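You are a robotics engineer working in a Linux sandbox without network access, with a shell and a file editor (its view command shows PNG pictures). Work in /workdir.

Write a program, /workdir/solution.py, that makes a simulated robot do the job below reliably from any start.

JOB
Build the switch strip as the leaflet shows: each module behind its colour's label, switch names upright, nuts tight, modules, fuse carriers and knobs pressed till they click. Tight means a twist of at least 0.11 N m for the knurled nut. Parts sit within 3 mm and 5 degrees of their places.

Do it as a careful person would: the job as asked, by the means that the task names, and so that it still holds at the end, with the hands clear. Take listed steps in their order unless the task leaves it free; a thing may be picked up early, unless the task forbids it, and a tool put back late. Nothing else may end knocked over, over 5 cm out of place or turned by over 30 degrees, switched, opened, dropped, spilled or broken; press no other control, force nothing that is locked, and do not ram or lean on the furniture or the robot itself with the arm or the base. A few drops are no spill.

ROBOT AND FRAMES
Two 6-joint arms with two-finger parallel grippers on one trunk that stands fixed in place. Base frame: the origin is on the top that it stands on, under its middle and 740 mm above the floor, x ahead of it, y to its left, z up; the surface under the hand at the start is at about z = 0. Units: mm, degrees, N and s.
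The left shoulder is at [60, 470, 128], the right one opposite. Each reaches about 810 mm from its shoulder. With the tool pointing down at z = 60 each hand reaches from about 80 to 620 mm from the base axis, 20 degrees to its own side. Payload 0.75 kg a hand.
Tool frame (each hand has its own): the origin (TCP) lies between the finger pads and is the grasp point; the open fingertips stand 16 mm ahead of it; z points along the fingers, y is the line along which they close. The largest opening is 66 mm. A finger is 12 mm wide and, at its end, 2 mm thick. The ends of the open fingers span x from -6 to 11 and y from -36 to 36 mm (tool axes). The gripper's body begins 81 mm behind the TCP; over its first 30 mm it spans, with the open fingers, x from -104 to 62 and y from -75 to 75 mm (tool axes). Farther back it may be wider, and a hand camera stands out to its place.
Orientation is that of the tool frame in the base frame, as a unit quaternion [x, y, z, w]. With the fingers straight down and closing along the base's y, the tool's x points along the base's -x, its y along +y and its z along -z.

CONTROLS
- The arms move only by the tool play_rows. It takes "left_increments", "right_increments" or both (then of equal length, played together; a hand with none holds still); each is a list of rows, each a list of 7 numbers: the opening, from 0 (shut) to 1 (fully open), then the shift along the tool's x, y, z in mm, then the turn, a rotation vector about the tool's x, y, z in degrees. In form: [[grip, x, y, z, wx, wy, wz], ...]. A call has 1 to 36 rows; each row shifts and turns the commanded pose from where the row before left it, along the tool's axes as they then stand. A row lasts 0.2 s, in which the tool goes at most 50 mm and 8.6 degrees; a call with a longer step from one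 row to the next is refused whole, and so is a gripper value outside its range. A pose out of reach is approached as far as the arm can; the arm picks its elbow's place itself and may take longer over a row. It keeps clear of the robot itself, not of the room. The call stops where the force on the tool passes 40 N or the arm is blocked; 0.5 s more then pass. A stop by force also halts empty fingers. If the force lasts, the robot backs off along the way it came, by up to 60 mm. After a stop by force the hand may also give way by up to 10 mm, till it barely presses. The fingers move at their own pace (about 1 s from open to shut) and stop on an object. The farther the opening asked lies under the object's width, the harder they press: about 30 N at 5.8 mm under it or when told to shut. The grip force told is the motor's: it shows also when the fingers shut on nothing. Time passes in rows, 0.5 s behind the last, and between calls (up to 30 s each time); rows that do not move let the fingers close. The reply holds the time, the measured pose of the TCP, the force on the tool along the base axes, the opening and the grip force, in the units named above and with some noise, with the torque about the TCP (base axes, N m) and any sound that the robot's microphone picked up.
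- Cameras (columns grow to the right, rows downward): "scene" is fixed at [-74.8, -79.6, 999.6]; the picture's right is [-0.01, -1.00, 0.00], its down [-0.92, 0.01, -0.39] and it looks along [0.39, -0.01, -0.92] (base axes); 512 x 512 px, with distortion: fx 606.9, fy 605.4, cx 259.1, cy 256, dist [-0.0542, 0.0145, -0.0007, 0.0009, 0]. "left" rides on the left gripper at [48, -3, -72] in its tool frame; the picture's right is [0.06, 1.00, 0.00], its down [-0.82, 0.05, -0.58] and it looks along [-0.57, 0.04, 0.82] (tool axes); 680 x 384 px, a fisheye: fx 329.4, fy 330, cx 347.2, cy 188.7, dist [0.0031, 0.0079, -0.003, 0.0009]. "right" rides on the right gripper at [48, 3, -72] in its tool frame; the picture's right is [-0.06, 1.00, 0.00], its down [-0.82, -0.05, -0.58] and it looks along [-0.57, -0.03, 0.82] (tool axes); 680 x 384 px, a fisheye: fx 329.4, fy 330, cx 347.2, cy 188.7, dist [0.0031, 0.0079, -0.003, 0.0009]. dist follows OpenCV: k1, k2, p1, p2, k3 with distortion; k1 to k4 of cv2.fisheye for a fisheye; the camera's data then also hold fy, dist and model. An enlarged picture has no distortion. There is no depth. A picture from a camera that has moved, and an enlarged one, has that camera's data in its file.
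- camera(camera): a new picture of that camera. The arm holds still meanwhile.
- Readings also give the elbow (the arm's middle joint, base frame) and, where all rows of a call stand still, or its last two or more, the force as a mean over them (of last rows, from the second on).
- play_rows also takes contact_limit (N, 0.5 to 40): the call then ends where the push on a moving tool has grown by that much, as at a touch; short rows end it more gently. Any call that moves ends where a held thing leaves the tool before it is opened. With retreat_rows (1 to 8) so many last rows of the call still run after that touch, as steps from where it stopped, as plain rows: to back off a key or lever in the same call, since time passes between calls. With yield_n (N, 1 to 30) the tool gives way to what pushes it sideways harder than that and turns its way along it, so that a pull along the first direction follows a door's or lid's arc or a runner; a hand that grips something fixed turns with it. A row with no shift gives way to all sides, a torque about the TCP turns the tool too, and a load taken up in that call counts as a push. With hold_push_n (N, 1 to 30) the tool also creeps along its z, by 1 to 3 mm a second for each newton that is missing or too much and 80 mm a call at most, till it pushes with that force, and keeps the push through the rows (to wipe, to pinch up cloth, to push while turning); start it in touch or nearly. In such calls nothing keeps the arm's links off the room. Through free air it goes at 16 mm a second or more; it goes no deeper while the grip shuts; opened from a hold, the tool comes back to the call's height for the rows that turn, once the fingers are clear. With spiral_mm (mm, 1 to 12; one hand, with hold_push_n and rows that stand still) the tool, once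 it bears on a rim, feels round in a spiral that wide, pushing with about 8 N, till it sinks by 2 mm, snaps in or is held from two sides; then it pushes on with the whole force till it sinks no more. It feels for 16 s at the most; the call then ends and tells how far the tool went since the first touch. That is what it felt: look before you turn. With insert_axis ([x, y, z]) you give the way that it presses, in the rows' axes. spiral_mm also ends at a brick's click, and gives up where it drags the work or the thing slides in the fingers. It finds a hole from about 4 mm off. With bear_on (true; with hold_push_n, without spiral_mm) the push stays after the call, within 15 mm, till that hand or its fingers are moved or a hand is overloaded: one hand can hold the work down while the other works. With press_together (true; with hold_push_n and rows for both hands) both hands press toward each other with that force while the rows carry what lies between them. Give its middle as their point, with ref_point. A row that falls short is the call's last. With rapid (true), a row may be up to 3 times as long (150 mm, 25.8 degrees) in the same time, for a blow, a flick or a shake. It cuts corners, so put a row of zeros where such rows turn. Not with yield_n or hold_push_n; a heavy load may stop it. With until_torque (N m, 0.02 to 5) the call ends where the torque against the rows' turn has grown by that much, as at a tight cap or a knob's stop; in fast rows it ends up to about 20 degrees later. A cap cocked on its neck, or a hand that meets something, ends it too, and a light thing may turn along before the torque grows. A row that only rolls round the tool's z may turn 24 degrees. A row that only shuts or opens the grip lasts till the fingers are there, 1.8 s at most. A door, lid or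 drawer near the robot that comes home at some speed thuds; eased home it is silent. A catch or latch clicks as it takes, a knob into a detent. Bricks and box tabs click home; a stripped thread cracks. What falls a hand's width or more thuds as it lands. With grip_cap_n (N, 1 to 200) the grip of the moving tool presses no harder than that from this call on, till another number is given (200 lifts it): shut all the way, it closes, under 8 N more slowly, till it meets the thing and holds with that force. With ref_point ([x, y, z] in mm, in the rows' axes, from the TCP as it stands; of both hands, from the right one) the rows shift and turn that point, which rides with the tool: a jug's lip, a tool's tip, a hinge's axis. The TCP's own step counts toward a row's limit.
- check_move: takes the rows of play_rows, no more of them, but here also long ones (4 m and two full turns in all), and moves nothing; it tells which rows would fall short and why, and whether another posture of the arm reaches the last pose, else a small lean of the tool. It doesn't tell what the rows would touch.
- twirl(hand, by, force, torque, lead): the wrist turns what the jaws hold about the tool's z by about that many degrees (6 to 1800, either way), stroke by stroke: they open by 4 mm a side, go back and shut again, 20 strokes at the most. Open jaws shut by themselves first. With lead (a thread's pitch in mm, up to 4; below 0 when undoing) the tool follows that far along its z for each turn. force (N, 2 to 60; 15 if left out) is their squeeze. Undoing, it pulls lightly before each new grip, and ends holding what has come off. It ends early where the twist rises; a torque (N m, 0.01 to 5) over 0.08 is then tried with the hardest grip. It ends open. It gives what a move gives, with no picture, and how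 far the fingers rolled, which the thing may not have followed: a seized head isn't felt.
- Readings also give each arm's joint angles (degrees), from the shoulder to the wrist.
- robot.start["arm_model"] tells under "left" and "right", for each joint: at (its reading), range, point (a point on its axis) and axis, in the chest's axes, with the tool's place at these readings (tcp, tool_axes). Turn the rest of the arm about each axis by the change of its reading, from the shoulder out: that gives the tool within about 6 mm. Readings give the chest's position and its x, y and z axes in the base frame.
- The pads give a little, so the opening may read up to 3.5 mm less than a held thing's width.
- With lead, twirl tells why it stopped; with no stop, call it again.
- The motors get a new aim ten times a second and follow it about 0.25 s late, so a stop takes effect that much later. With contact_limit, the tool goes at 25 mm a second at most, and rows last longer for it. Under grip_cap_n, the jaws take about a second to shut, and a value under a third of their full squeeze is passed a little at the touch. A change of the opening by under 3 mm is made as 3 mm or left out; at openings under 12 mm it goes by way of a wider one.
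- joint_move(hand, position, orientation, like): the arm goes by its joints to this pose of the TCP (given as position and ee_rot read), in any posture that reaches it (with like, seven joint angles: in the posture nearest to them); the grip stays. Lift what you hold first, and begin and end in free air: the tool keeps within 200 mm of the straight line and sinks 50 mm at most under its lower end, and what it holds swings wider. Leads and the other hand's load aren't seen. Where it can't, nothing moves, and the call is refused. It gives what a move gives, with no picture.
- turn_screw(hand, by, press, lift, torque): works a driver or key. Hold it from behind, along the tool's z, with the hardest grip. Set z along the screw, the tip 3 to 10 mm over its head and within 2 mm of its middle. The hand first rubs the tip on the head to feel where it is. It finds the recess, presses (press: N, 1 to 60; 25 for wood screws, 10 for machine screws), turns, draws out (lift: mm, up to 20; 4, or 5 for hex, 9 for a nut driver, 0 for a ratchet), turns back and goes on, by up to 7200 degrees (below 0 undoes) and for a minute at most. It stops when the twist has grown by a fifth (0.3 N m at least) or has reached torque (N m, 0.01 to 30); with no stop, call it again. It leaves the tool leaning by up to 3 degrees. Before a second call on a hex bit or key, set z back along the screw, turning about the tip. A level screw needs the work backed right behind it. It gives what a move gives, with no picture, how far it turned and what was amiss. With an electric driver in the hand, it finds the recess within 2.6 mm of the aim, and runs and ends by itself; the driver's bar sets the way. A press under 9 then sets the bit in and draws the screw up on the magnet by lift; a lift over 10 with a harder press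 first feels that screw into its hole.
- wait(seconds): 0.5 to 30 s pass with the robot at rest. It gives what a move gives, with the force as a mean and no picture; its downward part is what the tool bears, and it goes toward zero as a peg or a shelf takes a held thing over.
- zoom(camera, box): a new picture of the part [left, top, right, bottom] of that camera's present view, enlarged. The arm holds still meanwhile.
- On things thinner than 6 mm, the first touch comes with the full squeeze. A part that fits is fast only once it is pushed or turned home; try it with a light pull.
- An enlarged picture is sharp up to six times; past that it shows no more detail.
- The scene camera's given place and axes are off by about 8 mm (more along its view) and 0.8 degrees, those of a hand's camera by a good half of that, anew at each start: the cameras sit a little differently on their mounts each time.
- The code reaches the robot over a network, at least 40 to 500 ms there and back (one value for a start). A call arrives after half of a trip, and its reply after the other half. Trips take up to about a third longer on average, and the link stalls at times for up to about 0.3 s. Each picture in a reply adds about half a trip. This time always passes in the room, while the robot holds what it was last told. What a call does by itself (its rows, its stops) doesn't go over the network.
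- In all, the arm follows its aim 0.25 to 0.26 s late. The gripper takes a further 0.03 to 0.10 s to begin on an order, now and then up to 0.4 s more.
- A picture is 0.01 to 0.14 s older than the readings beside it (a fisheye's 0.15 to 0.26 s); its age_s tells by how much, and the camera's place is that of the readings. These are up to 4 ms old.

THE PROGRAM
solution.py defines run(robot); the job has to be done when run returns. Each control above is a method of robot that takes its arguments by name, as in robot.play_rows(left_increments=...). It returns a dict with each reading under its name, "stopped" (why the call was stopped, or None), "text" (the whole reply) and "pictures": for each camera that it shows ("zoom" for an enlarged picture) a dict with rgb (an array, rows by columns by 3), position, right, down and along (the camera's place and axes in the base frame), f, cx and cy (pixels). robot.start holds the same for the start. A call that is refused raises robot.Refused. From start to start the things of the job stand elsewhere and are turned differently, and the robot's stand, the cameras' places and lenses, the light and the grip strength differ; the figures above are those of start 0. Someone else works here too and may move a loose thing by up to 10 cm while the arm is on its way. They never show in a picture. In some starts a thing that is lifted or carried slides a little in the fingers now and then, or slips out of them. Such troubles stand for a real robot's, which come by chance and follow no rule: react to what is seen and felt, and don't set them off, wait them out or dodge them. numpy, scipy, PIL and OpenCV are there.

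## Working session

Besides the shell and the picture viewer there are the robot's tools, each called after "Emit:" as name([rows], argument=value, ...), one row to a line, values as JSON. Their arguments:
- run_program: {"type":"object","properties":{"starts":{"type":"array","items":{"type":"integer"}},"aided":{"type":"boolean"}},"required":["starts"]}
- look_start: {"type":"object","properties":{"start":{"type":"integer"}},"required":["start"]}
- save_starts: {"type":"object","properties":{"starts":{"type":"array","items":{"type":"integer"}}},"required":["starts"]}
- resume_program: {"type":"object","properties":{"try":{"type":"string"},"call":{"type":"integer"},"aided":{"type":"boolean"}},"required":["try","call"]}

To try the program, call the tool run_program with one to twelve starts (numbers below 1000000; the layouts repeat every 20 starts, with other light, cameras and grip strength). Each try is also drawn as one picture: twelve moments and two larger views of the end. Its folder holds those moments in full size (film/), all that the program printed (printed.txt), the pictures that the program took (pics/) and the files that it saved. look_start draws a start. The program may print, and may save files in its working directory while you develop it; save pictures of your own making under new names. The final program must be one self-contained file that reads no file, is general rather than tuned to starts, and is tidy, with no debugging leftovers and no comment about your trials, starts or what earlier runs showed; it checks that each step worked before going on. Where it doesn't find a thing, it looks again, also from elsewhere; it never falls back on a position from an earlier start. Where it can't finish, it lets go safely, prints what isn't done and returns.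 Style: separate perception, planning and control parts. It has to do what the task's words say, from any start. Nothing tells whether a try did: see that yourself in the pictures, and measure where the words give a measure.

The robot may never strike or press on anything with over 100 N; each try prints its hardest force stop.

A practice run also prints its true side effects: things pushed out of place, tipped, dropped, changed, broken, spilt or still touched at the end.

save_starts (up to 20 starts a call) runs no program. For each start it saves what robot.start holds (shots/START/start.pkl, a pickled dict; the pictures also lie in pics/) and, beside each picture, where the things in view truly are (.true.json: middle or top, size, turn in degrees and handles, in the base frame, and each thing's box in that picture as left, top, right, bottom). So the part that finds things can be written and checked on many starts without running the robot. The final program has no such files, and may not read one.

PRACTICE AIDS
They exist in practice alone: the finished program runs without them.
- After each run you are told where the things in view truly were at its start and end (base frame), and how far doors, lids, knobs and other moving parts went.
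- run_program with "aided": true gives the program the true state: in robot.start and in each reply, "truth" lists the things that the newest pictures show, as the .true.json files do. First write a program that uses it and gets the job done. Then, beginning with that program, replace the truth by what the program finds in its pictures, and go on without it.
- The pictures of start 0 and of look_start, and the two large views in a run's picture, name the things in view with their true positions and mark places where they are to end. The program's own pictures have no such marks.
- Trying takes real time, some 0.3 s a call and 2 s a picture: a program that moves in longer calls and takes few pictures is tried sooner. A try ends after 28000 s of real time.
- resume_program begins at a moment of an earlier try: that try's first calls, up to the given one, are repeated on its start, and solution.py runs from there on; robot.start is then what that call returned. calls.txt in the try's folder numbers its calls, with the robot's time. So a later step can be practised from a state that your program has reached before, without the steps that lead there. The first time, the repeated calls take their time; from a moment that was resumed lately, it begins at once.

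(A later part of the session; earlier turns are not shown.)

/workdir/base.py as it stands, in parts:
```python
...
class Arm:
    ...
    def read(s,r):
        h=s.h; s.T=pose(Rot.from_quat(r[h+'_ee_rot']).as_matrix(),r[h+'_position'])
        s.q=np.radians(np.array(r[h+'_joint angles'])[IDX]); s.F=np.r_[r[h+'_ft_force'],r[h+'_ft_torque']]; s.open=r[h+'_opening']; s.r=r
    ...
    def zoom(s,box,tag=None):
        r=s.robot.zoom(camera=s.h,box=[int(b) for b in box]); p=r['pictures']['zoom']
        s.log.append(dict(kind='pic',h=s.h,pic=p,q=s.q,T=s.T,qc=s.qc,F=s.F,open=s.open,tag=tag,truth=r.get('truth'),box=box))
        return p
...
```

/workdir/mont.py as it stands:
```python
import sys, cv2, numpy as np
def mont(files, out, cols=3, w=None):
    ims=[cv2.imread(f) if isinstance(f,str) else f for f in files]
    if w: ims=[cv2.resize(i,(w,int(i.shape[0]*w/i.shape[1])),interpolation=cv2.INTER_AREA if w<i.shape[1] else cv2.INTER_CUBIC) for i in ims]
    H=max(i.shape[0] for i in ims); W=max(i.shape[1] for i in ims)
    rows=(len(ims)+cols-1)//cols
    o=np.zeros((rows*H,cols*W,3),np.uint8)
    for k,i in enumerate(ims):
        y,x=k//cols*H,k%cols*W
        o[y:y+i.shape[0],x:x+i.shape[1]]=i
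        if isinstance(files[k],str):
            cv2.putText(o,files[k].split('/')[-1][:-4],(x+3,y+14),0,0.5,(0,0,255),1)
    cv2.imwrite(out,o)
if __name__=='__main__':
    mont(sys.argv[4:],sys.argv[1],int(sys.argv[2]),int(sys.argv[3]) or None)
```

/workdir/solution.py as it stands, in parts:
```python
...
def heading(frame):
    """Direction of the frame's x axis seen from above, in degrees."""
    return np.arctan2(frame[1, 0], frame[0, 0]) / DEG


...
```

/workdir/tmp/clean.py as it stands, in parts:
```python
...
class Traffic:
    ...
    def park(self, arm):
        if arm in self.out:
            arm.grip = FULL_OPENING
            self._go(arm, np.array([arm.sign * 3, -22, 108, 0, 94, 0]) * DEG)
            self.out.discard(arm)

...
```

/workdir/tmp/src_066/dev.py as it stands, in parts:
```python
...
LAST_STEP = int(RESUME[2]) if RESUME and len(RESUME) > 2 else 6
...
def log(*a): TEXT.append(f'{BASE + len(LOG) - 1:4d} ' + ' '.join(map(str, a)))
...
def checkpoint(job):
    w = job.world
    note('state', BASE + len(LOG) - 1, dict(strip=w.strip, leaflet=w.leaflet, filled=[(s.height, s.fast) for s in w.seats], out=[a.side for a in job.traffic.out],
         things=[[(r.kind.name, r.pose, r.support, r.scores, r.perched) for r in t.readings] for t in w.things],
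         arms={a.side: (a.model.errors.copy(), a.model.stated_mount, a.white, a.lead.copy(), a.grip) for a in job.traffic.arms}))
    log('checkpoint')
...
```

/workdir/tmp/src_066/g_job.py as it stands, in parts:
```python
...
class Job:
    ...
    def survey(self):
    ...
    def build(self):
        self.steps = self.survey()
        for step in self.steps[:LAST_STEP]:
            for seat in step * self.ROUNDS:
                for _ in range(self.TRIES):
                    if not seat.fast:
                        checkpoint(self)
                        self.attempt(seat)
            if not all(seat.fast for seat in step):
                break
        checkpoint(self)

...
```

```bash
cd /workdir; cat src/dev.py; cat build.sh; cat tmp/w.py
```

```text
# ---- development logging
import pickle, time, traceback, os
np.set_printoptions(precision=1, suppress=True, linewidth=170)
U = np.array([1, 1, 1, DEG, DEG, DEG])
LOG, NOTES, TEXT = [], [], []
RESUME = open('/workdir/resume.txt').read().split() if os.path.exists('/workdir/resume.txt') else None
LAST_STEP = int(RESUME[2]) if RESUME and len(RESUME) > 2 else 6
BASE = int(RESUME[1]) if RESUME else 0
class Logged:
    def __init__(self, robot):
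        self._r = robot; self.start = robot.start; self.Refused = robot.Refused
        if RESUME:
            self.start = {**pickle.load(open(f'/workdir/runs/{RESUME[0]}/log.pkl', 'rb'))[0][0][2], **{k: v for k, v in robot.start.items() if k not in ('pictures', 'arm_model')}}
            self.first = pickle.load(open(f'/workdir/runs/{RESUME[0]}/log.pkl', 'rb'))[0][0][2]
        LOG.append(('start', None, self.first if RESUME else robot.start))
    def __getattr__(self, name):
        f = getattr(self._r, name)
        def call(**kw):
            try:
                r = f(**kw)
            except self.Refused as e:
                LOG.append((name, kw, dict(refused=str(e)))); raise
            lite = dict(r); lite['pictures'] = {c: {k: v for k, v in p.items() if k != 'rgb'} for c, p in r['pictures'].items()}
            LOG.append((name, kw, lite))
            return r
        return call
def note(*a): NOTES.append((len(LOG) - 1,) + a)
def log(*a): TEXT.append(f'{BASE + len(LOG) - 1:4d} ' + ' '.join(map(str, a)))
def say(tag, arm, *a):
    r = arm.reply; t = [l[:200] for l in r['text'].split('\n') if not l.startswith(('heard', 'left_', 'right_', 'right joints', 'left joints', 'chest', 'clock', 'stopped', 'truth'))]
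    log(tag, arm.side[0], *a, 'F', arm.force, 'op', arm.opening, (r.get('stopped') or '')[:90], r.get('heard') or '', *t)
def trace(tag, view, kind, place, *a):
    log(tag, *a); note(tag, kind.name, view.camera, place)
    im = np.clip(view.image, 0, 255).astype(np.uint8)[:, :, ::-1].copy()
    for p in view.edge_points(kind.shape, inverse(view.camera) @ place)[1]: cv2.circle(im, (int(p[0] * 16), int(p[1] * 16)), 16, (255, 0, 255), -1, cv2.LINE_AA, 4)
    cv2.imwrite(f'o{BASE + len(LOG) - 1:04d}_{tag}.jpg', im)
KINDS = {k.name: k for k in SMALL_KINDS + (FASCIA,)}
def checkpoint(job):
    w = job.world
    note('state', BASE + len(LOG) - 1, dict(strip=w.strip, leaflet=w.leaflet, filled=[(s.height, s.fast) for s in w.seats], out=[a.side for a in job.traffic.out],
         things=[[(r.kind.name, r.pose, r.support, r.scores, r.perched) for r in t.readings] for t in w.things],
         arms={a.side: (a.model.errors.copy(), a.model.stated_mount, a.white, a.lead.copy(), a.grip) for a in job.traffic.arms}))
    log('checkpoint')
def load_state(job, s):
    w = job.world; w.strip, w.leaflet = s['strip'], s['leaflet']
    job.steps = leaflet_steps(dict(zip(LEAFLET_COLOURS, POCKETS))); w.seats = sum(job.steps, [])
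    for seat, f in zip(w.seats, s['filled']): seat.height, seat.fast = f if isinstance(f, tuple) else (0.0 if f else None, f)
    w.things = [Thing([Reading(KINDS[r[0]], *r[1:]) for r in t]) for t in s['things']]
    job.traffic.out = {a for a in job.traffic.arms if a.side in s['out']}
    for a in job.traffic.arms: a.model.errors, a.model.stated_mount, a.white, a.lead, a.grip = s['arms'][a.side]
def restore(job):
    if RESUME:
        load_state(job, [n[3] for n in pickle.load(open(f'/workdir/runs/{RESUME[0]}/log.pkl', 'rb'))[1] if n[1] == 'state' and n[2] <= BASE][-1])
_survey = Job.survey
Job.survey = lambda self: self.steps or _survey(self)
_run = run
def run(robot):
    t = time.process_time()
    try:
        _run(Logged(robot))
    except Exception:
        print(traceback.format_exc()[-700:])
    pickle.dump((LOG, NOTES), open('log.pkl', 'wb'))
    open('text.txt', 'w').write('\n'.join(TEXT) + '\n')
    print('cpu %.0f' % (time.process_time() - t))
#!/bin/bash
# build.sh [job file] : dev build
cat src/a_*.py src/b_*.py src/c_*.py src/d_*.py $(ls src/e_*.py 2>/dev/null) src/f_*.py ${@:-src/g_job.py} src/dev.py > solution.py
cp solution.py lib.py
python3 -m py_compile solution.py
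from tmp.u import *
import lib
_R={}
def run_of(r):
    if r not in _R: _R[r]=pickle.load(open(f'runs/{r}/log.pkl','rb'))
    return _R[r]
def job_at(r,i):
    L,N=run_of(r)
    class R: start=L[0][2]
    job=Job(R); load_state(job,[n[3] for n in N if n[1]=='state' and n[2]<=i][-1])
    for a in job.traffic.arms: a._read([l[2] for l in L[:i+1] if l[0] in('play_rows','start') and 'refused' not in l[2]][-1])
    return job
def view_at(r,i,blockers=True):
    L,N=run_of(r); job=job_at(r,i); arm=[a for a in job.traffic.arms if a.side==L[i][1]['camera']][0]
    fingers=[p.placed(arm.tool) for s in(-1,1) for p in finger(s,arm.opening,1.0)]
    return View(picof(r,i),arm.camera,fingers+(job.world.blockers() if blockers else []),arm.white),job,arm
def show(rs): return ' | '.join('%s z%.0f %.2f %s'%(x.kind.name[-7:],x.pose[2,2],x.support,{k:round(v) for k,v in x.scores.items()}) for x in rs)
def truth_at(r,i):
    L,N=run_of(r); return L[i][2].get('truth',[])
```

```bash
cd /workdir && sed -n '/def fit(self, shape/,$p' src/c_perception.py
```

```text
    def fit(self, shape, seen, spread, reaches=(10, 7, 5, 3, 2, 2), prior=None):
        """Draws a shape onto the picture's edges. spread: how far (mm, degrees; along and about the shape's
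        axes) it is expected to lie from prior, which is where it starts unless given."""
        prior = seen if prior is None else prior
        stiffness = (spread * MM_AND_DEG) ** -2
        for reach in reaches:
            index, pixels, normals = self.edge_points(shape, seen)
            if len(index) < 12:
                return Match(seen)
            distance, strength = self.nearest_edges(pixels, normals, reach)
            targets, own = pixels + normals * distance[:, None], shape.points[index]
            trust = np.clip((strength - 1.5) / 6, 0, 1)
            for tolerance in (0.5, 0.3, 0.2):
                points = apply(seen, own)
                misses = ((targets - self.pixels(points)) * normals).sum(1)
                pull = np.c_[normals, -(normals * points[:, :2]).sum(1) / points[:, 2]] * self.focal / points[:, 2:]
                pull = pull @ seen[:3, :3]
                jacobian = np.c_[pull, np.cross(own, pull)]
                weights = trust / (1 + (misses / (reach * tolerance)) ** 2) ** 2 * 4 / reach ** 2
                information = jacobian.T @ (jacobian * weights[:, None])
                gradient = jacobian.T @ (weights * misses) + stiffness * offset(seen, prior)
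                seen = nudge(seen, np.linalg.solve(information + np.diag(stiffness), gradient))
        support = (trust * np.exp(-0.5 * (misses / np.maximum(0.9, 0.25 * self.focal / points[:, 2])) ** 2)).mean()
        return Match(seen, float(support), len(index), information + np.eye(6) * 1e-6)

    def grain(self, blur):
        if blur not in self._grains:
            self._grains[blur] = grain_of(self.image, blur) * (self.blocked == 0)[..., None]
        return self._grains[blur]

    def colours(self, shape, seen, probes):
        """Colours, as if lit from above, at those probes (points with normals) of a shape that are in view.

        A fourth column tells whether a channel is burnt out, which shifts the hue and pales the colour."""
        eye = inverse(seen)[:3, 3]
        sight = eye - probes[:, :3]
        probes = probes[(sight * probes[:, 3:]).sum(1) > 0.3 * norm(sight)]
        probes = probes[~shape.hides(eye, probes[:, :3]) & self.shows(apply(seen, probes[:, :3]))]
        if len(probes) == 0:
            return np.zeros((0, 4))
        light = 0.47 + 0.53 * np.maximum(probes[:, 3:] @ (self.camera @ seen)[2, :3], 0)
        values = self.sample(self.linear, self.pixels(apply(seen, probes[:, :3])))
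        return np.c_[values / self.white / light[:, None], values.max(1) > 0.94]

    def scan(self, shape, seen, trials, blur, most=200):
        """How well the edges that the shape shows at pose seen line up with the picture's at each trial."""
        index = shape.seen_from(inverse(seen)[:3, 3])
        index = index[np.linspace(0, len(index) - 1, min(most, len(index))).astype(int)]
        own, tangents = shape.points[index].astype(np.float32), shape.tangents[index].astype(np.float32)
        scores = []
        for first in range(0, len(trials), 2000):
            batch = trials[first:first + 2000].astype(np.float32)
            points = apply(batch, own)
            along = tangents @ np.swapaxes(batch[:, :3, :3], 1, 2)
            u = along[..., 0] * points[..., 2] - points[..., 0] * along[..., 2]
            v = along[..., 1] * points[..., 2] - points[..., 1] * along[..., 2]
            grain = self.sample(self.grain(blur), self.pixels(points))
            agreement = (grain[..., 0] * (v * v - u * u) - grain[..., 1] * 2 * u * v) / (u * u + v * v + 1e-9)
            scores.append(agreement.mean(1))
        return np.concatenate(scores)


def best_apart(scores, places, count):
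    """Indices of the best scores whose places (scaled) lie at least 1 apart."""
    scores, chosen = scores.copy(), []
    while len(chosen) < count and scores.max() > -np.inf:
        chosen.append(scores.argmax())
        scores[norm(places - places[chosen[-1]]) < 1] = -np.inf
    return chosen


def find_long_part(views, shape, xs, ys, headings, spread, tries=12, heights=(0,)):
    """Searches the table for a long thing whose features repeat. Gives the view that shows it best, and the fit."""
    places = np.array(list(itertools.product(xs, ys, heights, headings)), float)
    trials = pose(about(Z, places[:, 3]), places[:, :3])
    scores = np.array([view.scan(shape, inverse(view.camera) @ trials[len(trials) // 2],
                                 inverse(view.camera) @ trials, 3.5, 200 // len(views) + 40) for view in views])
    fits = []
    for k in best_apart(scores.sum(0), places / (10, 10, 10, 5), tries):
        view = views[scores[:, k].argmax()]
        fits.append((view, view.fit(shape, inverse(view.camera) @ trials[k], spread, (12, 10, 8, 5, 3, 2))))
    view, best = max(fits, key=lambda fit: fit[1].merit)
    for _ in range(3):
        # A fit that is a whole pocket off still lies on most of the edges.
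        best = max((view.fit(shape, best.seen @ shift(x=along), spread, (6, 5, 4, 3, 3, 2, 2))
                    for along in (0, -POCKET_PITCH, POCKET_PITCH)), key=lambda match: match.merit)
    return view, best


class Outline:
    """The rectangle or circle that the top of a resting body shows, and the kinds that rest like that."""

    PIXEL = 1.25

    def __init__(self, width, length, height, is_round):
        self.height, self.rests, self.stencils = height, [], []
        if is_round:
            angle = np.arange(60) * 6 * DEG
            normals = np.c_[np.cos(angle), np.sin(angle)]
            points = normals * width / 2
        else:
            sides = [(side * width / 2, y, 1, 0) for side in (-1, 1) for y in np.arange(1 - length / 2, length / 2)]
            ends = [(x, side * length / 2, 0, 1) for side in (-1, 1) for x in np.arange(1 - width / 2, width / 2)]
            points, normals = np.hsplit(np.array(sides + ends), 2)
        self.girth, self.rim = len(points), np.c_[points[::4], np.full(len(points[::4]), height)]
        self.headings = np.arange(0, 1 if is_round else 180, 10)
        half = int(norm(points).max() / self.PIXEL) + 1
        for rotation in about(Z, self.headings)[:, :2, :2]:
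            column, row = (np.round(points @ rotation.T / self.PIXEL).astype(int) + half).T
            u, v = rotation @ normals.T
            stencil = np.zeros((2, 2 * half + 1, 2 * half + 1), np.float32)
            np.add.at(stencil, (slice(None), row, column), np.array([u * u - v * v, 2 * u * v]) / len(points))
            self.stencils.append(stencil)

    def peaks(self, view):
        """Scores and level poses of the places where a picture shows this outline."""
        xs, ys = (np.arange(a, b, self.PIXEL) for a, b in zip(*view.footprint()))
        grid = np.stack([*np.meshgrid(xs, ys), np.full((len(ys), len(xs)), self.height)], -1)
        pixels = view.pixels(apply(inverse(view.camera), grid)).astype(np.float32)
        fineness = self.PIXEL * view.focal / (view.camera[2, 3] - self.height)
        image = cv2.GaussianBlur(view.image, (0, 0), max(0.35 * fineness, 0.1))
        # A dark part in the shade differs from the table by little but its hue.
        image += HUE_BOOST * (image - image.mean(2, keepdims=True))
        grain = grain_of(cv2.remap(image, pixels, None, cv2.INTER_LINEAR, borderMode=cv2.BORDER_REPLICATE), 1.0)
        grain *= view.shows(apply(inverse(view.camera), grid).reshape(-1, 3)).reshape(len(ys), len(xs), 1)
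        layers = cv2.split(grain)
        scores = np.array([sum(cv2.filter2D(layer, -1, part) for layer, part in zip(layers, stencil))
                           for stencil in self.stencils])
        best = scores.max(0)
        summits = (best > 0.36) & (best >= cv2.dilate(best, np.ones((5, 5))))
        return [(best[row, column], pose(about(Z, self.headings[scores[:, row, column].argmax()]),
                                         (xs[column], ys[row], 0))) for row, column in np.argwhere(summits)]


def outlines():
    found = {}
    for kind, rotation in ((kind, rotation) for kind in SMALL_KINDS for rotation in kind.rests):
        rest = kind.resting(rotation)
        width, length, depth = np.abs(rotation) @ kind.size
        standing = abs(rotation[2, 2]) > 0.5
        height = apply(rest, Z * kind.size[2] / 2)[2] + (depth / 2 if standing or not kind.is_round else 0)
        if kind.is_round and standing:
            corners = apply(rest, kind.shape.corners)
            width = length = 2 * norm(corners[corners[:, 2] > height - 0.1, :2]).max()
        key = (round(width), round(length), kind.is_round and standing)
        if key not in found:
            found[key] = Outline(width, length, height, key[2])
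        found[key].rests += [(kind, pose(about(Z, half_turn)) @ rest) for half_turn in ((0,) if standing else (0, 180))]
    return list(found.values())


OUTLINES = outlines()
# How far (mm along and degrees about the base's axes) a thing at rest may lie from a guess at its pose.
AT_REST = np.array([(3, 3, 0.4), (0.5, 0.5, 6)])


def colour_misfits(samples, name):
    """How unlike a named colour each sample is: about 1 if it is of that colour, 9 at the most."""
    hue, chroma, grey = PALETTE[name]
    red, green, blue, burnt = samples.T
    hues, greys = np.arctan2(np.sqrt(3) * (green - blue), 2 * red - green - blue) / DEG, samples[:, :3].min(1)
    chromas = np.ptp(samples[:, :3], axis=1)
    hue_spread = 3 + 12 * burnt + 0.6 / np.maximum(np.minimum(chromas, chroma) - 0.15, 1e-3) ** 2
    floor = 0.15 + 0.25 * grey
    misfits = ((((hues - hue + 180) % 360 - 180) / hue_spread) ** 2
               + (np.log((np.maximum(chromas, 0.8 * chroma * burnt) + floor) / (chroma + floor)) / 0.35) ** 2
               + (np.log((greys + 0.3) / (grey + 0.3)) / 0.45) ** 2)
    return np.minimum(misfits, 9)


def colour_misfit(samples, name):
    """The mean misfit of some samples, drawn toward a middling one if they are few."""
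    return (colour_misfits(samples, name).sum() + 2.5) / (len(samples) + 1)


@dataclass(eq=False)
class Reading:
    """One way to read a thing in a picture."""
    kind: Kind
    pose: np.ndarray
    support: float = 1.0
    scores: dict = field(default_factory=dict)    # for each colour: how well the picture bears this reading out
    perched: bool = False                         # whether it may lie on or against something

    @property
    def middle(self):
        return self.kind.middle(self.pose)

    @property
    def solid(self):
        return self.kind.hull.placed(self.pose)

    @property
    def score(self):
        return max(self.scores.values())

    @property
    def credible(self):
        return self.support > 0.45 and self.score > 25


def lettering(view, seen, xs, ys, z):
    """A patch of a part's top as seen from straight above."""
    xs, ys = np.meshgrid(xs, ys)
    return view.sample(view.image, view.pixels(apply(seen, np.stack([xs, ys, np.full_like(xs, z)], -1))))


def name_side(view, seen):
    """Above 0 if the name on a switch's rocker lies on its -y half."""
    def strokes(side):
        patch = lettering(view, seen, np.arange(-5.2, 5.3, 0.4), side * np.arange(4, 10.6, 0.5), 39.2)
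        return np.abs(patch[:, 2:] - patch[:, :-2]).mean() + np.abs(patch[2:] - patch[:-2]).mean() + 0.3
    return np.log(strokes(-1) / strokes(1))


def is_rated(view, seen, z):
    """Between -1 and 1: whether the end of a carrier at height z bears its rating in white."""
    patch = lettering(view, seen, np.arange(-3.6, 3.7, 0.15), np.arange(-3, 3.01, 0.15), z)
    ground, white = np.percentile(patch.min(2), (25, 95))
    return np.clip(((white - ground) / (np.percentile(patch.max(2), 25) + 1) - 0.25) / 0.15, -1, 1)


def rating_side(view, seen):
    """Above 0 if a carrier's rating reads upright.

    A rating ends in an A, which leaves the upper right corner of the lettering emptier than the lower left.
    """
    xs, ys = np.arange(-4.8, 4.81, 0.15), np.arange(-3, 3.01, 0.15)
    patch = lettering(view, seen, xs, ys, 27.4).min(2)
    ground, white = np.percentile(patch, (35, 95))
    ink = np.clip((patch - ground) / (white - ground + 1) - 0.4, 0, None) + 1e-9
    spans = [np.interp((0.02, 0.98), profile.cumsum() / profile.sum(), axis)
             for profile, axis in ((ink.sum(0), xs), (ink.sum(1), ys))]
    u, v = np.meshgrid(*((axis - span.mean()) for axis, span in zip((xs, ys), spans)))
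    corners = [np.exp(-((side * u - np.ptp(spans[0]) / 2) ** 2 / 0.6 + (side * v - np.ptp(spans[1]) / 3) ** 2 / 1.0))
               for side in (-1, 1)]
    return np.log(((ink * corners[0]).sum() + 1) / ((ink * corners[1]).sum() + 1))


def read_thing(view, kind, guess, reaches):
    """Fits a kind to the picture, starting from a pose at rest, and weighs its edges, colours and lettering."""
    spread = (AT_REST @ np.abs(guess[:3, :3])).ravel()
    match = view.fit(kind.shape, inverse(view.camera) @ guess, spread, reaches)
    if kind is KNOB and upright(guess) and 0.2 < match.support < 0.9:
        # Its chamfer shows two rings close together, and one side may have caught the wrong one.
        jolts = pose(position=rings((1.2, 0), sides=6))
        match = max(match, *(view.fit(kind.shape, match.seen @ jolt, spread, (3, 2, 2)) for jolt in jolts),
                    key=lambda one: one.support)
    paint, casing = (view.colours(kind.shape, match.seen, probes) for probes in (kind.paint, kind.casing))
    place, merit, side = view.camera @ match.seen, match.merit * kind.shape.spacing, 1
    if kind is CARRIER:
        for end, way in ((27.4, 1), (0, -1)):
            sight = inverse(match.seen)[:3, 3] - end * Z
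            if way * sight[2] > 0.25 * norm(sight):
                rated = is_rated(view, match.seen, end)
                merit += 10 * max(rated, 0) + 30 * (way * rated - 1)
        side = rating_side(view, match.seen)
    elif kind is SWITCH and upright(place):
        side = name_side(view, match.seen)
    elif place[2, 2] < -0.9:
        # Parts seldom stand on their heads, and a knob looks much the same either way up.
        merit -= 25
    elif kind is NUT and abs(inverse(match.seen)[2, 3]) < 0.15 * norm(match.seen[:3, 3]):
        # Seen edge on, a whole ring falls on one line, which any straight edge bears out.
        merit -= 20
    scores = {}
    for colour in kind.colours:
        own = colour_misfit(paint, colour)
        body = colour_misfit(casing, "white") if len(kind.casing) else own
        scores[colour] = merit + 8 * (3 - own) + 8 * (3 - body)
    return Reading(kind, place if side > 0 else place @ HALF_TURN, match.support, scores)


def find_things(view):
    """The things that a picture shows on the table, each as its readings, the best one first."""
    peaks = [(score, outline, place) for outline in OUTLINES for score, place in outline.peaks(view)]
    back, candidates = inverse(view.camera), []
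    for _, outline, place in sorted(peaks, key=lambda peak: (0.2 - peak[0]) * peak[1].girth ** 0.5):
< truncated lines 279-295 >
... in things):
            things.append(readings)
    return things


def covers(view, reading, other):
    """Whether two readings claim the same part of a picture."""
    def hull(one):
        pixels = view.pixels(apply(inverse(view.camera) @ one.pose, one.kind.shape.corners))
        return cv2.convexHull(pixels.astype(np.float32))
    hulls = hull(reading), hull(other)
    return cv2.intersectConvexConvex(*hulls)[0] > 0.4 * min(map(cv2.contourArea, hulls))


def scan_views(views, shape, trials, blur, most):
    """The sum over pictures of how well a shape lines up with them at each of some like poses."""
    return sum(view.scan(shape, inverse(view.camera) @ trials[0], inverse(view.camera) @ trials, blur, most)
               for view in views)


def read_together(views, kind, place, perched):
    """How well several pictures bear out that a part lies at a pose."""
    readings = [read_thing(view, kind, place, (5, 3, 2)) for view in views]
    if sum(reading.pose[:3, 1] @ place[:3, 1] for reading in readings) < 0:
        place = place @ HALF_TURN
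    scores = {colour: np.mean([reading.scores[colour] for reading in readings]) for colour in kind.colours}
    return Reading(kind, place, np.mean([reading.support for reading in readings]), scores, perched)


def read_in_space(views, kind, place):
    """Fits a kind that may lie at any height and tilt to several pictures at once."""
    chance, spread = np.random.default_rng(0), (3, 3, 4, 6, 1.5, 1.2) if kind is FASCIA else (2, 2, 2, 6, 6, 6)
    for size, blur in ((1.0, 4.5), (0.6, 2.5), (0.3, 2.5)):
        jolts = chance.normal(size=(500, 6)) * spread * MM_AND_DEG * np.linspace(0, size, 500)[:, None]
        trials = place @ pose(turn(jolts[:, 3:]), jolts[:, :3] + Z * kind.size[2] / 2) @ shift(z=-kind.size[2] / 2)
        place = trials[scan_views(views, kind.shape, trials, blur, 150).argmax()]
    for reach in (9, 7, 5, 4, 4):
        matches = [view.fit(kind.shape, inverse(view.camera) @ place, (4, 4, 4, 6, 6, 6), (reach,)) for view in views]
        pull = sum(match.information @ offset(place, view.camera @ match.seen) for view, match in zip(views, matches))
        place = nudge(place, np.linalg.solve(sum(match.information for match in matches), pull))
    return read_together(views, kind, place, perched=True)


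def read_likeliest(views, kind, scored):
    """Readings that start from the most promising poses in some stacks of trials, each given with its scores."""
    peaks = [(scores[k], trials[k]) for trials, scores in scored for k in best_apart(scores, trials[:, :2, 3] / 15, 2)]
    scores, poses = map(np.array, zip(*peaks))
    places = np.c_[poses[:, :3, 3] / 5, poses[:, :3, 2] * 4, np.abs(poses[:, :3, 0]) * 4 * (not kind.is_round)]
    return [read_in_space(views, kind, poses[k]) for k in best_apart(scores, places, 40)]


def find_perched(views, kind, colour, guesses):
    """Readings of a part that lies on or against something, the best first. guesses: poses, stacked by attitude."""
    def likeness(view):
        values = view.linear.reshape(-1, 3)
        misfits = colour_misfits(np.c_[values / view.white / 0.75, values.max(1) > 0.94],
                                 "white" if len(kind.casing) else colour)
        return (1 - misfits / 9).astype(np.float32).reshape(view.blocked.shape)

    def scored(trials):
        scores = sum(view.sample(like, view.pixels(apply(inverse(view.camera) @ trials, inner))).mean(1)
                     for view, like in zip(views, maps)) * 0.4
        chosen = (-scores).argsort()[:len(scores) // 4 + 1]
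        return trials[chosen], scores[chosen] + scan_views(views, kind.shape, trials[chosen], 4.5, 80)

    maps, inner = [likeness(view) for view in views], block(*0.6 * kind.size[:2], *kind.size[2] * np.array([0.2, 0.8]))
    return sorted(read_likeliest(views, kind, map(scored, guesses)), key=lambda one: -one.scores[colour])


def find_fallen_fascia(views, place):
    """Readings of the fascia where it has come down near a pose, on any side and on anything; the best first."""
    def scored(trials):
        # Any long edge bears out its sides; what counts is how much better one shift along it does than the others.
        scores = scan_views(views, FASCIA.shape, trials, 4.5, 80).reshape(len(alongs), -1)
        return trials, (scores - 0.6 * scores.mean(0)).ravel()

    alongs, asides, yaws = (sorted(range(-end, end + 1, step), key=abs) for end, step in ((12, 4), (100, 5), (24, 3)))
    moves = np.array(list(itertools.product(alongs, asides, yaws)))
    level = pose(about(Z, heading(place)), FASCIA.middle(place) * (1, 1, 0))
    spots = level @ pose(about(Z, moves[:, 2]), moves * (1, 1, 0))
    guesses = (spots @ shift(z=lift) @ FASCIA.resting(about(Y, pitch) @ about(X, roll))
               for roll, pitch, lift in itertools.product(range(0, 360, 15), (0, -5, 5), (0, 12, 24, 36)))
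    readings = read_likeliest(views, FASCIA, map(scored, guesses)) + [read_in_space(views, FASCIA, place)]
    readings.sort(key=lambda one: -one.score)
    for _ in range(4):
        # Its windows repeat and look much the same from both sides, so a good fit may have a better neighbour.
        for along, flip in itertools.product((0, -POCKET_PITCH, POCKET_PITCH), (pose(), pose(about(X, 180), 23 * Z))):
            guess = readings[0].pose @ shift(x=along) @ flip
            lying = relocate(views[0], FASCIA, FASCIA.fallen(guess), 6).pose
            readings += [read_in_space(views, FASCIA, guess), read_together(views, FASCIA, lying, perched=False)]
        readings.sort(key=lambda one: 80 * one.perched - one.score)
    return readings


def white_of(view, strip):
    """What white looks like to a camera, judged by the frame's grey top."""
    probes = np.array(top_probes(np.arange(-140, 141, 10), (-24.5, 24.5), FRAME_TOP))
    grey = np.median(view.colours(FRAME, inverse(view.camera) @ strip, probes)[:, :3] * view.white, 0)
    return grey / grey[1] / FRAME_TINT


def read_labels(views, strip):
    """The pocket behind each colour's label. Where a label is hidden or unclear the leaflet decides."""
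    misfits = 2.0 - 2.0 * np.eye(len(POCKETS))
    for column, x in enumerate(POCKETS):
        probes = np.array([(x + dx, -28.1, 23, 0, -1, 0) for dx in (-8, -3, 3, 8)])
        samples = np.vstack([view.colours(FRAME, inverse(view.camera) @ strip, probes) for view in views])
        misfits[:, column] += [colour_misfit(samples, colour) for colour in LEAFLET_COLOURS]
    return {LEAFLET_COLOURS[row]: POCKETS[column] for row, column in zip(*linear_sum_assignment(misfits))}


def relocate(view, kind, place, reach=10):
    """Reads a thing anew that is expected to rest within reach of a pose."""
    steps = np.arange(-reach, reach + 0.1)
    moves = np.array(list(itertools.product(steps, steps, (0,) if kind.is_round else (-6, -3, 0, 3, 6))))
    trials = pose(about(Z, moves[:, 2]) @ place[:3, :3], place[:3, 3] + moves * (1, 1, 0))
    back = inverse(view.camera)
    scores = view.scan(kind.shape, back @ place, back @ trials, 3)
    best = max((read_thing(view, kind, trials[k], (10, 7, 5, 3, 2, 2))
                for k in best_apart(scores, moves / (3, 3, 9), 3)), key=lambda reading: reading.support)
    if best.pose[:3, 1] @ place[:3, 1] < 0:
        best.pose = best.pose @ HALF_TURN
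    return best


def find_held(view, kind, tool, held):
    """Fits a part that the fingers hold, expected at pose held in the tool frame."""
    def merit(match):
        # From so close, a tilt looks much like a shift: of two good fits the one nearer to held is the likelier.
        slid = offset(back @ PINCH, match.seen @ inverse(held) @ PINCH) / MM_AND_DEG
        return match.support - 0.01 * norm(slid / (1, 0.5, 2, 0.5, give, 0.5))

    back, give = inverse(view.camera) @ tool, 3 if kind is FASCIA else 1
    moves = np.array(list(itertools.product(np.arange(-6, 6.1, 0.5), (-0.7, 0, 0.7), np.arange(-3, 9.1, 0.75),
                                            np.arange(-6 * give, 6.1 * give, 2))))
    trials = back @ PINCH @ pose(about(Y, moves[:, 3]), moves[:, :3]) @ inverse(PINCH) @ held
    scores = view.scan(kind.shape, back @ held, trials, 2.5) - 0.01 / give * norm(moves / (1, 1, 2, 1))
    return max((view.fit(kind.shape, trials[k], (2, 2, 2, 3, 3, 3), (8, 6, 4, 3, 2, 2))
                for k in best_apart(scores, moves / (1, 1, 1.5, 3), 6)), key=merit)


def find_seated(view, seat, place):
    """The pose of the part that sits in or on a seat, or None if there is none."""
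    kind, heights = seat.kind, np.arange(-1, seat.clear + 2, 0.5)[:, None]
    trials = inverse(view.camera) @ place @ pose(position=heights * Z)
    scores = view.scan(kind.crown, trials[0], trials, 2.5)
    match = max((view.fit(kind.crown, trials[k], (1, 1, 2, 3, 3, 2), (6, 4, 3, 2, 2))
                 for k in best_apart(scores, heights / 4, 4)), key=lambda one: one.support)
    misfit = colour_misfit(view.colours(kind.shape, match.seen, kind.paint[kind.paint[:, 5] > 0]), seat.colour)
    trace('seated', view, kind, view.camera @ match.seen, f'{match.support:.2f} {misfit:.1f}', offset(place, view.camera @ match.seen) / U)
    # An empty holder and the bare frame have much the outline of what goes there, but not its colour.
    return view.camera @ match.seen if match.support > 0.5 and (misfit < 3 or kind not in (CARRIER, FASCIA)) else None


@dataclass(eq=False)
class Thing:
    """A loose thing on the table: the ways to read it, the best first, and whether that is from a close look."""
    readings: list
    checked: bool = False

    @property
    def middle(self):
        return self.readings[0].middle

    def read_as(self, seat):
        return next((one for one in self.readings if one.kind is seat.kind and seat.colour in one.scores), None)


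class World:
    """What is known of the table."""

    STRIP = (Solid(block(304, 56, 0, FRAME_TOP)), Solid(block(346, 24, 0, 8)))
    ROBOT = [Solid(rings((radius, 0), (radius, height), sides=12) + (x, y, 0))
             for x, y, radius, height in ((0, 0, 54, 70), (0, 0, 32, 900), (60, -470, 113, 22), (60, -470, 62, 150),
                                          (60, 470, 113, 22), (60, 470, 62, 150))]
    SAME_PLACE = 22

    def __init__(self):
        self.strip = self.leaflet = None
        self.things, self.seats = [], []

    def fitted(self):
        return [solid.placed(self.strip @ seat.place @ shift(z=seat.height))
                for seat in self.seats if seat.filled for solid in seat.kind.shape.solids]

    def fixtures(self):
        """The strip with the parts that are in it, and the robot's post and feet."""
        return [solid.placed(self.strip) for solid in self.STRIP] + self.fitted() + self.ROBOT

    def blockers(self, fascia=True):
        """The large things, whose edges are not to be taken for those of small parts."""
        large = self.fixtures() + [solid.placed(self.leaflet) for solid in LEAFLET.solids if self.leaflet is not None]
        large += [thing.readings[0].solid for thing in self.things if fascia and thing.readings[0].kind is FASCIA]
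        return [solid.grown(1.5) for solid in large]

    def near(self, point, small=True):
        things = [thing for thing in self.things if (thing.readings[0].kind is not FASCIA) == small]
        nearest = min(things, key=lambda thing: norm(thing.middle - point), default=None)
        return nearest if nearest and norm(nearest.middle - point) < self.SAME_PLACE else None

    def accounts_for(self, reading):
        """Whether a part that is already known takes up the place of a reading."""
        middles = [seat.kind.middle(self.strip @ seat.place) for seat in self.seats if seat.filled]
        middles += [thing.middle for thing in self.things]
        belly = np.r_[reading.middle - Z * reading.kind.size.min() / 4, 1]
        return (any(norm(middle - reading.middle) < 9 for middle in middles)
                or any((solid.planes @ belly).max() < -1 for solid in self.fitted()))

    def screens(self, eye, thing):
        """What hides some of a thing on the bare table from a point."""
        if thing.readings[0].perched:
            return []
        solids = self.fixtures() + [other.readings[0].solid for other in self.things if other is not thing]
        rays = apply(thing.readings[0].pose, thing.readings[0].kind.skin) - eye
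        return [solid.grown(1.0) for solid in solids if solid.crossed(eye, rays).any()]

    def expect(self, reading, place):
        """Notes where a thing that has left the fingers should now lie."""
        self.things.append(Thing([Reading(reading.kind, place, reading.support, reading.scores)]))

    def absorb(self, found, anew=None):
        """Takes in what a picture shows. What a close look has told is kept, but for the thing looked at anew."""
        for readings in sorted(found, key=lambda readings: -readings[0].score):
            known = self.near(readings[0].middle)
            if known is None:
                self.things.append(Thing(readings))
            elif known is anew:
                known.readings, anew = readings, None
            elif not known.checked and readings[0].score > known.readings[0].score:
                known.readings = readings

    def review(self, view, anew=None):
        """Forgets the small things that a picture ought to show but does not, and takes in the others."""
        found = find_things(view)
        for thing in list(self.things):
            kind, place = thing.readings[0].kind, thing.readings[0].pose
            seen = any(norm(readings[0].middle - thing.middle) < 8 for readings in found)
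            if seen or kind is FASCIA or thing.readings[0].perched:
                continue
            if thing is anew or view.shows(apply(inverse(view.camera) @ place, kind.skin)).all():
                again = sorted((read_thing(view, one.kind, one.pose, (12, 8, 5, 3, 2)) for one in thing.readings),
                               key=lambda one: -one.score)
                if again[0].credible and not any(covers(view, readings[0], again[0]) for readings in found):
                    found.append(again)
                else:
                    self.things.remove(thing)
        self.absorb(found, anew)

    def thing_for(self, seat):
        """The thing that goes to a seat when all are shared out among the empty seats, or None."""
        def doubt(thing, empty):
            reading, best = thing.read_as(empty), thing.readings[0]
            if reading is None:
                return 1000
            return best.score - reading.scores[empty.colour] + 40 * max(0.85 - best.support, 0)

        empties = [other for other in self.seats if not other.filled]
        doubts = [[doubt(thing, empty) for thing in self.things] + [45] * len(empties) for empty in empties]
        chosen = linear_sum_assignment(doubts)[1][empties.index(seat)]
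        return self.things[chosen] if chosen < len(self.things) else None
```

```bash
cd /workdir
cat tmp/u.py; python3 - <<'E'
import glob,json
for f in sorted(glob.glob('/workdir/shots/*/pics/*.true.json'))[:6]:
    j=json.load(open(f))
    items=j if isinstance(j,list) else j.get('things',j)
    print(f,[ (t.get('name')) for t in items])
E
grep -l -i leaflet shots/*/pics/*.true.json | head
```

```text
import sys; sys.path.insert(0,'.')
from lib import *
import json,glob
from mont import mont
def loadpic(f):
    p=json.load(open(f[:-4]+'.json')); p['rgb']=cv2.imread(f)[:,:,::-1].copy()
    for k in('position','right','down','along'): p[k]=np.array(p[k])
    return p
def loadrun(r):
    L,N=pickle.load(open(f'runs/{r}/log.pkl','rb'))
    class R: start=L[0][2]
    arms={h:Arm(R,h) for h in('left','right')}
    return L,N,arms
def picof(r,i,L=None,_c={}):
    if r not in _c:
        L=pickle.load(open(f"runs/{r}/log.pkl","rb"))[0]; fs=sorted(glob.glob(f"runs/{r}/pics/*_zoom.png"),key=lambda f:int(f.split("/")[-1].split("_")[0])); ii=[k for k,l in enumerate(L) if l[0]=="zoom" and "refused" not in l[2]]; _c[r]=dict(zip(ii[::-1],fs[::-1]))
    return loadpic(_c[r][i])
def drawv(v,items,scale=1):
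    im=np.clip(v.image,0,255).astype(np.uint8)[:,:,::-1].copy()
    if scale!=1: im=cv2.resize(im,None,fx=scale,fy=scale,interpolation=cv2.INTER_CUBIC)
    for k,(sh,seen) in enumerate(items):
        i,px,n=v.edge_points(sh,seen)
        for p in (px+.5)*scale-.5: cv2.circle(im,(int(p[0]*16),int(p[1]*16)),12,[(0,0,255),(0,255,0),(255,0,255),(255,255,0)][k%4],-1,cv2.LINE_AA,4)
    return im
def replay(r,_c={}):
    if r in _c: return _c[r]
    L,N,arms=loadrun(r); a=arms['right']; cal=Calibration([x.model for x in arms.values()])
    for k in [k for k,l in enumerate(L) if l[0]=='zoom'][:6]:
        a._read([l[2] for l in L[:k] if l[0]=='play_rows'][-1]); v=mkview(a,picof(r,k))
        if not cal.sightings: m=find_long_part(v,FRAME,np.arange(220,460,4),np.arange(-300,160,4),np.arange(-99,-80,3),(20,20,20,5,5,5))
        else: f=cal.frame; m=find_long_part(v,FRAME,f[0,3]+np.arange(-20,21,4),f[1,3]+np.arange(-20,21,4),heading(f)+np.arange(-3,4,3),(20,20,20,5,5,5),5)
        cal.add_frame(a.model,a.motors,m)
    def view(i):
        a._read([l[2] for l in L[:i] if l[0]=='play_rows'][-1]); return mkview(a,picof(r,i))
    _c[r]=L,a,cal,view
    return _c[r]
/workdir/shots/0/pics/000_left.true.json ['brass fascia', 'red switch module', 'yellow switch module', 'blue switch module', 'green switch module', 'white pilot lamp', 'orange fuse holder', 'brown fuse holder', 'black dimmer module', 'teal dimmer module', 'orange fuse carrier', 'brown fuse carrier', 'knurled nut', 'knurled nut', 'dimmer knob', 'dimmer knob']
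/workdir/shots/0/pics/000_right.true.json ['brass fascia', 'red switch module', 'yellow switch module', 'blue switch module', 'green switch module', 'white pilot lamp', 'orange fuse holder', 'brown fuse holder', 'black dimmer module', 'teal dimmer module', 'orange fuse carrier', 'brown fuse carrier', 'knurled nut', 'knurled nut', 'dimmer knob', 'dimmer knob']
/workdir/shots/0/pics/000_scene.true.json ['brass fascia', 'red switch module', 'yellow switch module', 'blue switch module', 'green switch module', 'white pilot lamp', 'orange fuse holder', 'brown fuse holder', 'black dimmer module', 'teal dimmer module', 'orange fuse carrier', 'brown fuse carrier', 'knurled nut', 'knurled nut', 'dimmer knob', 'dimmer knob']
/workdir/shots/1/pics/000_left.true.json ['brass fascia', 'red switch module', 'yellow switch module', 'blue switch module', 'green switch module', 'white pilot lamp', 'orange fuse holder', 'brown fuse holder', 'black dimmer module', 'teal dimmer module', 'orange fuse carrier', 'brown fuse carrier', 'knurled nut', 'knurled nut', 'dimmer knob', 'dimmer knob']
/workdir/shots/1/pics/000_right.true.json ['brass fascia', 'red switch module', 'yellow switch module', 'blue switch module', 'green switch module', 'white pilot lamp', 'orange fuse holder', 'brown fuse holder', 'black dimmer module', 'teal dimmer module', 'orange fuse carrier', 'brown fuse carrier', 'knurled nut', 'knurled nut', 'dimmer knob', 'dimmer knob']
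/workdir/shots/1/pics/000_scene.true.json ['brass fascia', 'red switch module', 'yellow switch module', 'blue switch module', 'green switch module', 'white pilot lamp', 'orange fuse holder', 'brown fuse holder', 'black dimmer module', 'teal dimmer module', 'orange fuse carrier', 'brown fuse carrier', 'knurled nut', 'knurled nut', 'dimmer knob', 'dimmer knob']
```

```bash
cd /workdir && cat > tmp/lf0.py <<'E'
from tmp.w import *
import glob,os
rows=[]
for d in sorted(glob.glob('runs/*/log.pkl')):
    r=d.split('/')[1]
    if int(r[:3])<29: continue
    try: L,N=pickle.load(open(d,'rb'))
    except Exception: continue
    lf=[n for n in N if n[1]=='leaflet']; st=[n for n in N if n[1]=='state']
    if not lf or not st: continue
    s=st[0][3]
    if s['leaflet'] is None: continue
    k=int(r.split('start')[1])
    rows.append((k%20,r,'%.2f %d'%(lf[0][2],lf[0][3]),(s['leaflet'][:2,3]-s['strip'][:2,3]).round(),round(heading(s['leaflet']),1),len(s['things'])))
for x in sorted(rows,key=lambda x:x[:2]): print(*x)
E
./build.sh && python3 -m tmp.lf0; cp tmp/solution_066.py solution.py
```

```text
0 035_start0 0.99 144 [160.  15.] -86.5 16
0 047_start100 0.95 157 [164.  13.] -86.9 17
0 053_start220 0.94 146 [164.  13.] -86.8 17
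1 029_start1 0.98 126 [188. -11.] -87.1 18
1 045_start101 0.97 123 [187. -10.] -87.0 17
1 053_start221 0.95 146 [192. -19.] -88.0 18
2 029_start2 0.97 136 [201. -68.] -88.9 17
2 045_start102 1.00 120 [201. -66.] -88.8 18
2 053_start222 1.00 143 [201. -68.] -88.9 17
3 029_start3 0.96 141 [220.  50.] -88.7 19
3 033_start3 0.96 144 [220.  50.] -88.7 18
3 047_start103 0.99 131 [221.  50.] -88.6 17
3 053_start223 0.93 136 [221.  50.] -88.6 16
4 030_start4 0.84 159 [140. -72.] -81.2 19
4 045_start104 0.84 156 [140. -72.] -81.2 20
4 065_start224 1.00 122 [145. -90.] -82.4 20
5 030_start5 0.96 149 [220.  19.] -71.6 18
5 045_start105 1.00 127 [220.  20.] -71.7 18
5 065_start225 1.00 131 [222.  20.] -71.9 18
6 030_start6 1.00 139 [207.   5.] -91.3 18
6 045_start106 0.93 161 [207.  -6.] -91.4 23
6 065_start226 0.97 159 [207.  -3.] -91.3 17
7 030_start7 0.99 149 [223.  85.] -95.6 17
7 045_start107 0.94 160 [227.  82.] -95.9 19
7 065_start227 1.00 160 [223.  85.] -95.6 16
8 030_start8 0.94 153 [214. 102.] -98.5 18
8 047_start108 0.96 151 [212. 104.] -98.2 18
8 051_start128 0.95 151 [212. 104.] -98.3 16
8 065_start228 0.96 153 [215.  61.] -99.1 19
9 030_start9 0.96 171 [224.  41.] -74.3 18
9 033_start9 0.95 171 [225.  41.] -74.2 17
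9 047_start109 0.96 175 [225.  40.] -74.2 17
9 065_start229 0.96 169 [225.  41.] -74.3 16
10 033_start10 0.99 151 [219.  26.] -84.4 18
10 034_start10 0.93 162 [220.  23.] -84.7 18
10 051_start110 0.94 160 [219.  23.] -84.7 19
10 065_start230 0.95 159 [220.  24.] -84.7 22
11 033_start11 0.99 131 [210. 113.] -90.7 16
11 034_start11 1.00 121 [212. 114.] -90.5 17
11 051_start111 0.88 142 [209. 114.] -90.8 17
11 065_start231 0.99 131 [210. 113.] -90.8 18
12 034_start12 0.96 163 [177.  41.] -89.1 17
12 047_start112 0.98 143 [178.  41.] -89.2 17
12 051_start132 0.97 142 [178.  41.] -89.2 19
12 053_start212 1.00 145 [178.  40.] -89.1 16
12 065_start232 0.98 162 [177.  32.] -89.2 16
13 034_start13 0.99 157 [ 169. -105.] -79.7 19
13 051_start113 0.96 159 [ 171. -114.] -79.7 19
13 053_start213 1.00 161 [ 170. -112.] -79.3 18
13 065_start233 0.99 163 [ 175. -119.] -80.5 16
14 034_start14 1.00 149 [187.  96.] -90.9 19
14 051_start114 1.00 149 [186.  96.] -90.8 16
14 053_start214 1.00 148 [187.  96.] -90.9 15
14 065_start234 1.00 149 [187.  96.] -90.8 16
15 035_start15 1.00 139 [203. 101.] -101.4 19
15 051_start115 1.00 134 [204. 101.] -101.5 17
15 053_start215 0.99 141 [205. 100.] -101.3 17
15 065_start235 0.92 114 [206. 100.] -101.1 17
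16 035_start16 0.95 155 [202. -36.] -91.2 18
16 047_start116 0.94 155 [202. -36.] -91.2 19
16 053_start216 0.95 154 [202. -37.] -91.2 16
17 035_start17 1.00 144 [181. -62.] -100.0 17
17 047_start117 1.00 141 [181. -62.] -99.9 18
17 053_start217 1.00 144 [181. -61.] -99.8 18
18 035_start18 0.93 140 [200.  76.] -81.9 17
18 051_start118 0.94 132 [194.  92.] -81.1 18
18 053_start218 0.94 119 [196.  84.] -81.0 17
19 035_start19 0.97 130 [216. -72.] -83.9 19
19 047_start119 1.00 121 [218. -72.] -83.7 18
19 053_start219 0.97 132 [216. -61.] -83.8 19
```

```bash
cd /workdir && cat tmp/ed.py && python3 - <<'E'
s=open('src/g_job.py').read()
s=s.replace('''        self.steps = self.survey()
        for step in self.steps[:LAST_STEP]:''','''        self.steps = self.survey()
        checkpoint(self)
        for arm in self.traffic.arms:
            self.traffic.park(arm)
        arm.robot.zoom(camera="scene", box=[0, 0, 512, 512])
        for step in []:''')
open('tmp/j_survey.py','w').write(s)
E
./build.sh tmp/j_survey.py
```

```text
K,P,D_,E_,C,G,DEV=['/workdir/src/'+n for n in('b_kit.py','c_perception.py','d_arm.py','e_plan.py','f_control.py','g_job.py','dev.py')]
def sub(f,a,b):
    s=open(f).read(); assert s.count(a)==1,(f,a,s.count(a)); open(f,'w').write(s.replace(a,b))
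def span(f,a,b,new):
    """replace from the start of a up to the start of b"""
    s=open(f).read(); assert s.count(a)==1,(f,a,s.count(a)); i=s.index(a); j=s.index(b,i+1) if b else len(s); open(f,'w').write(s[:i]+new+s[j:])
```

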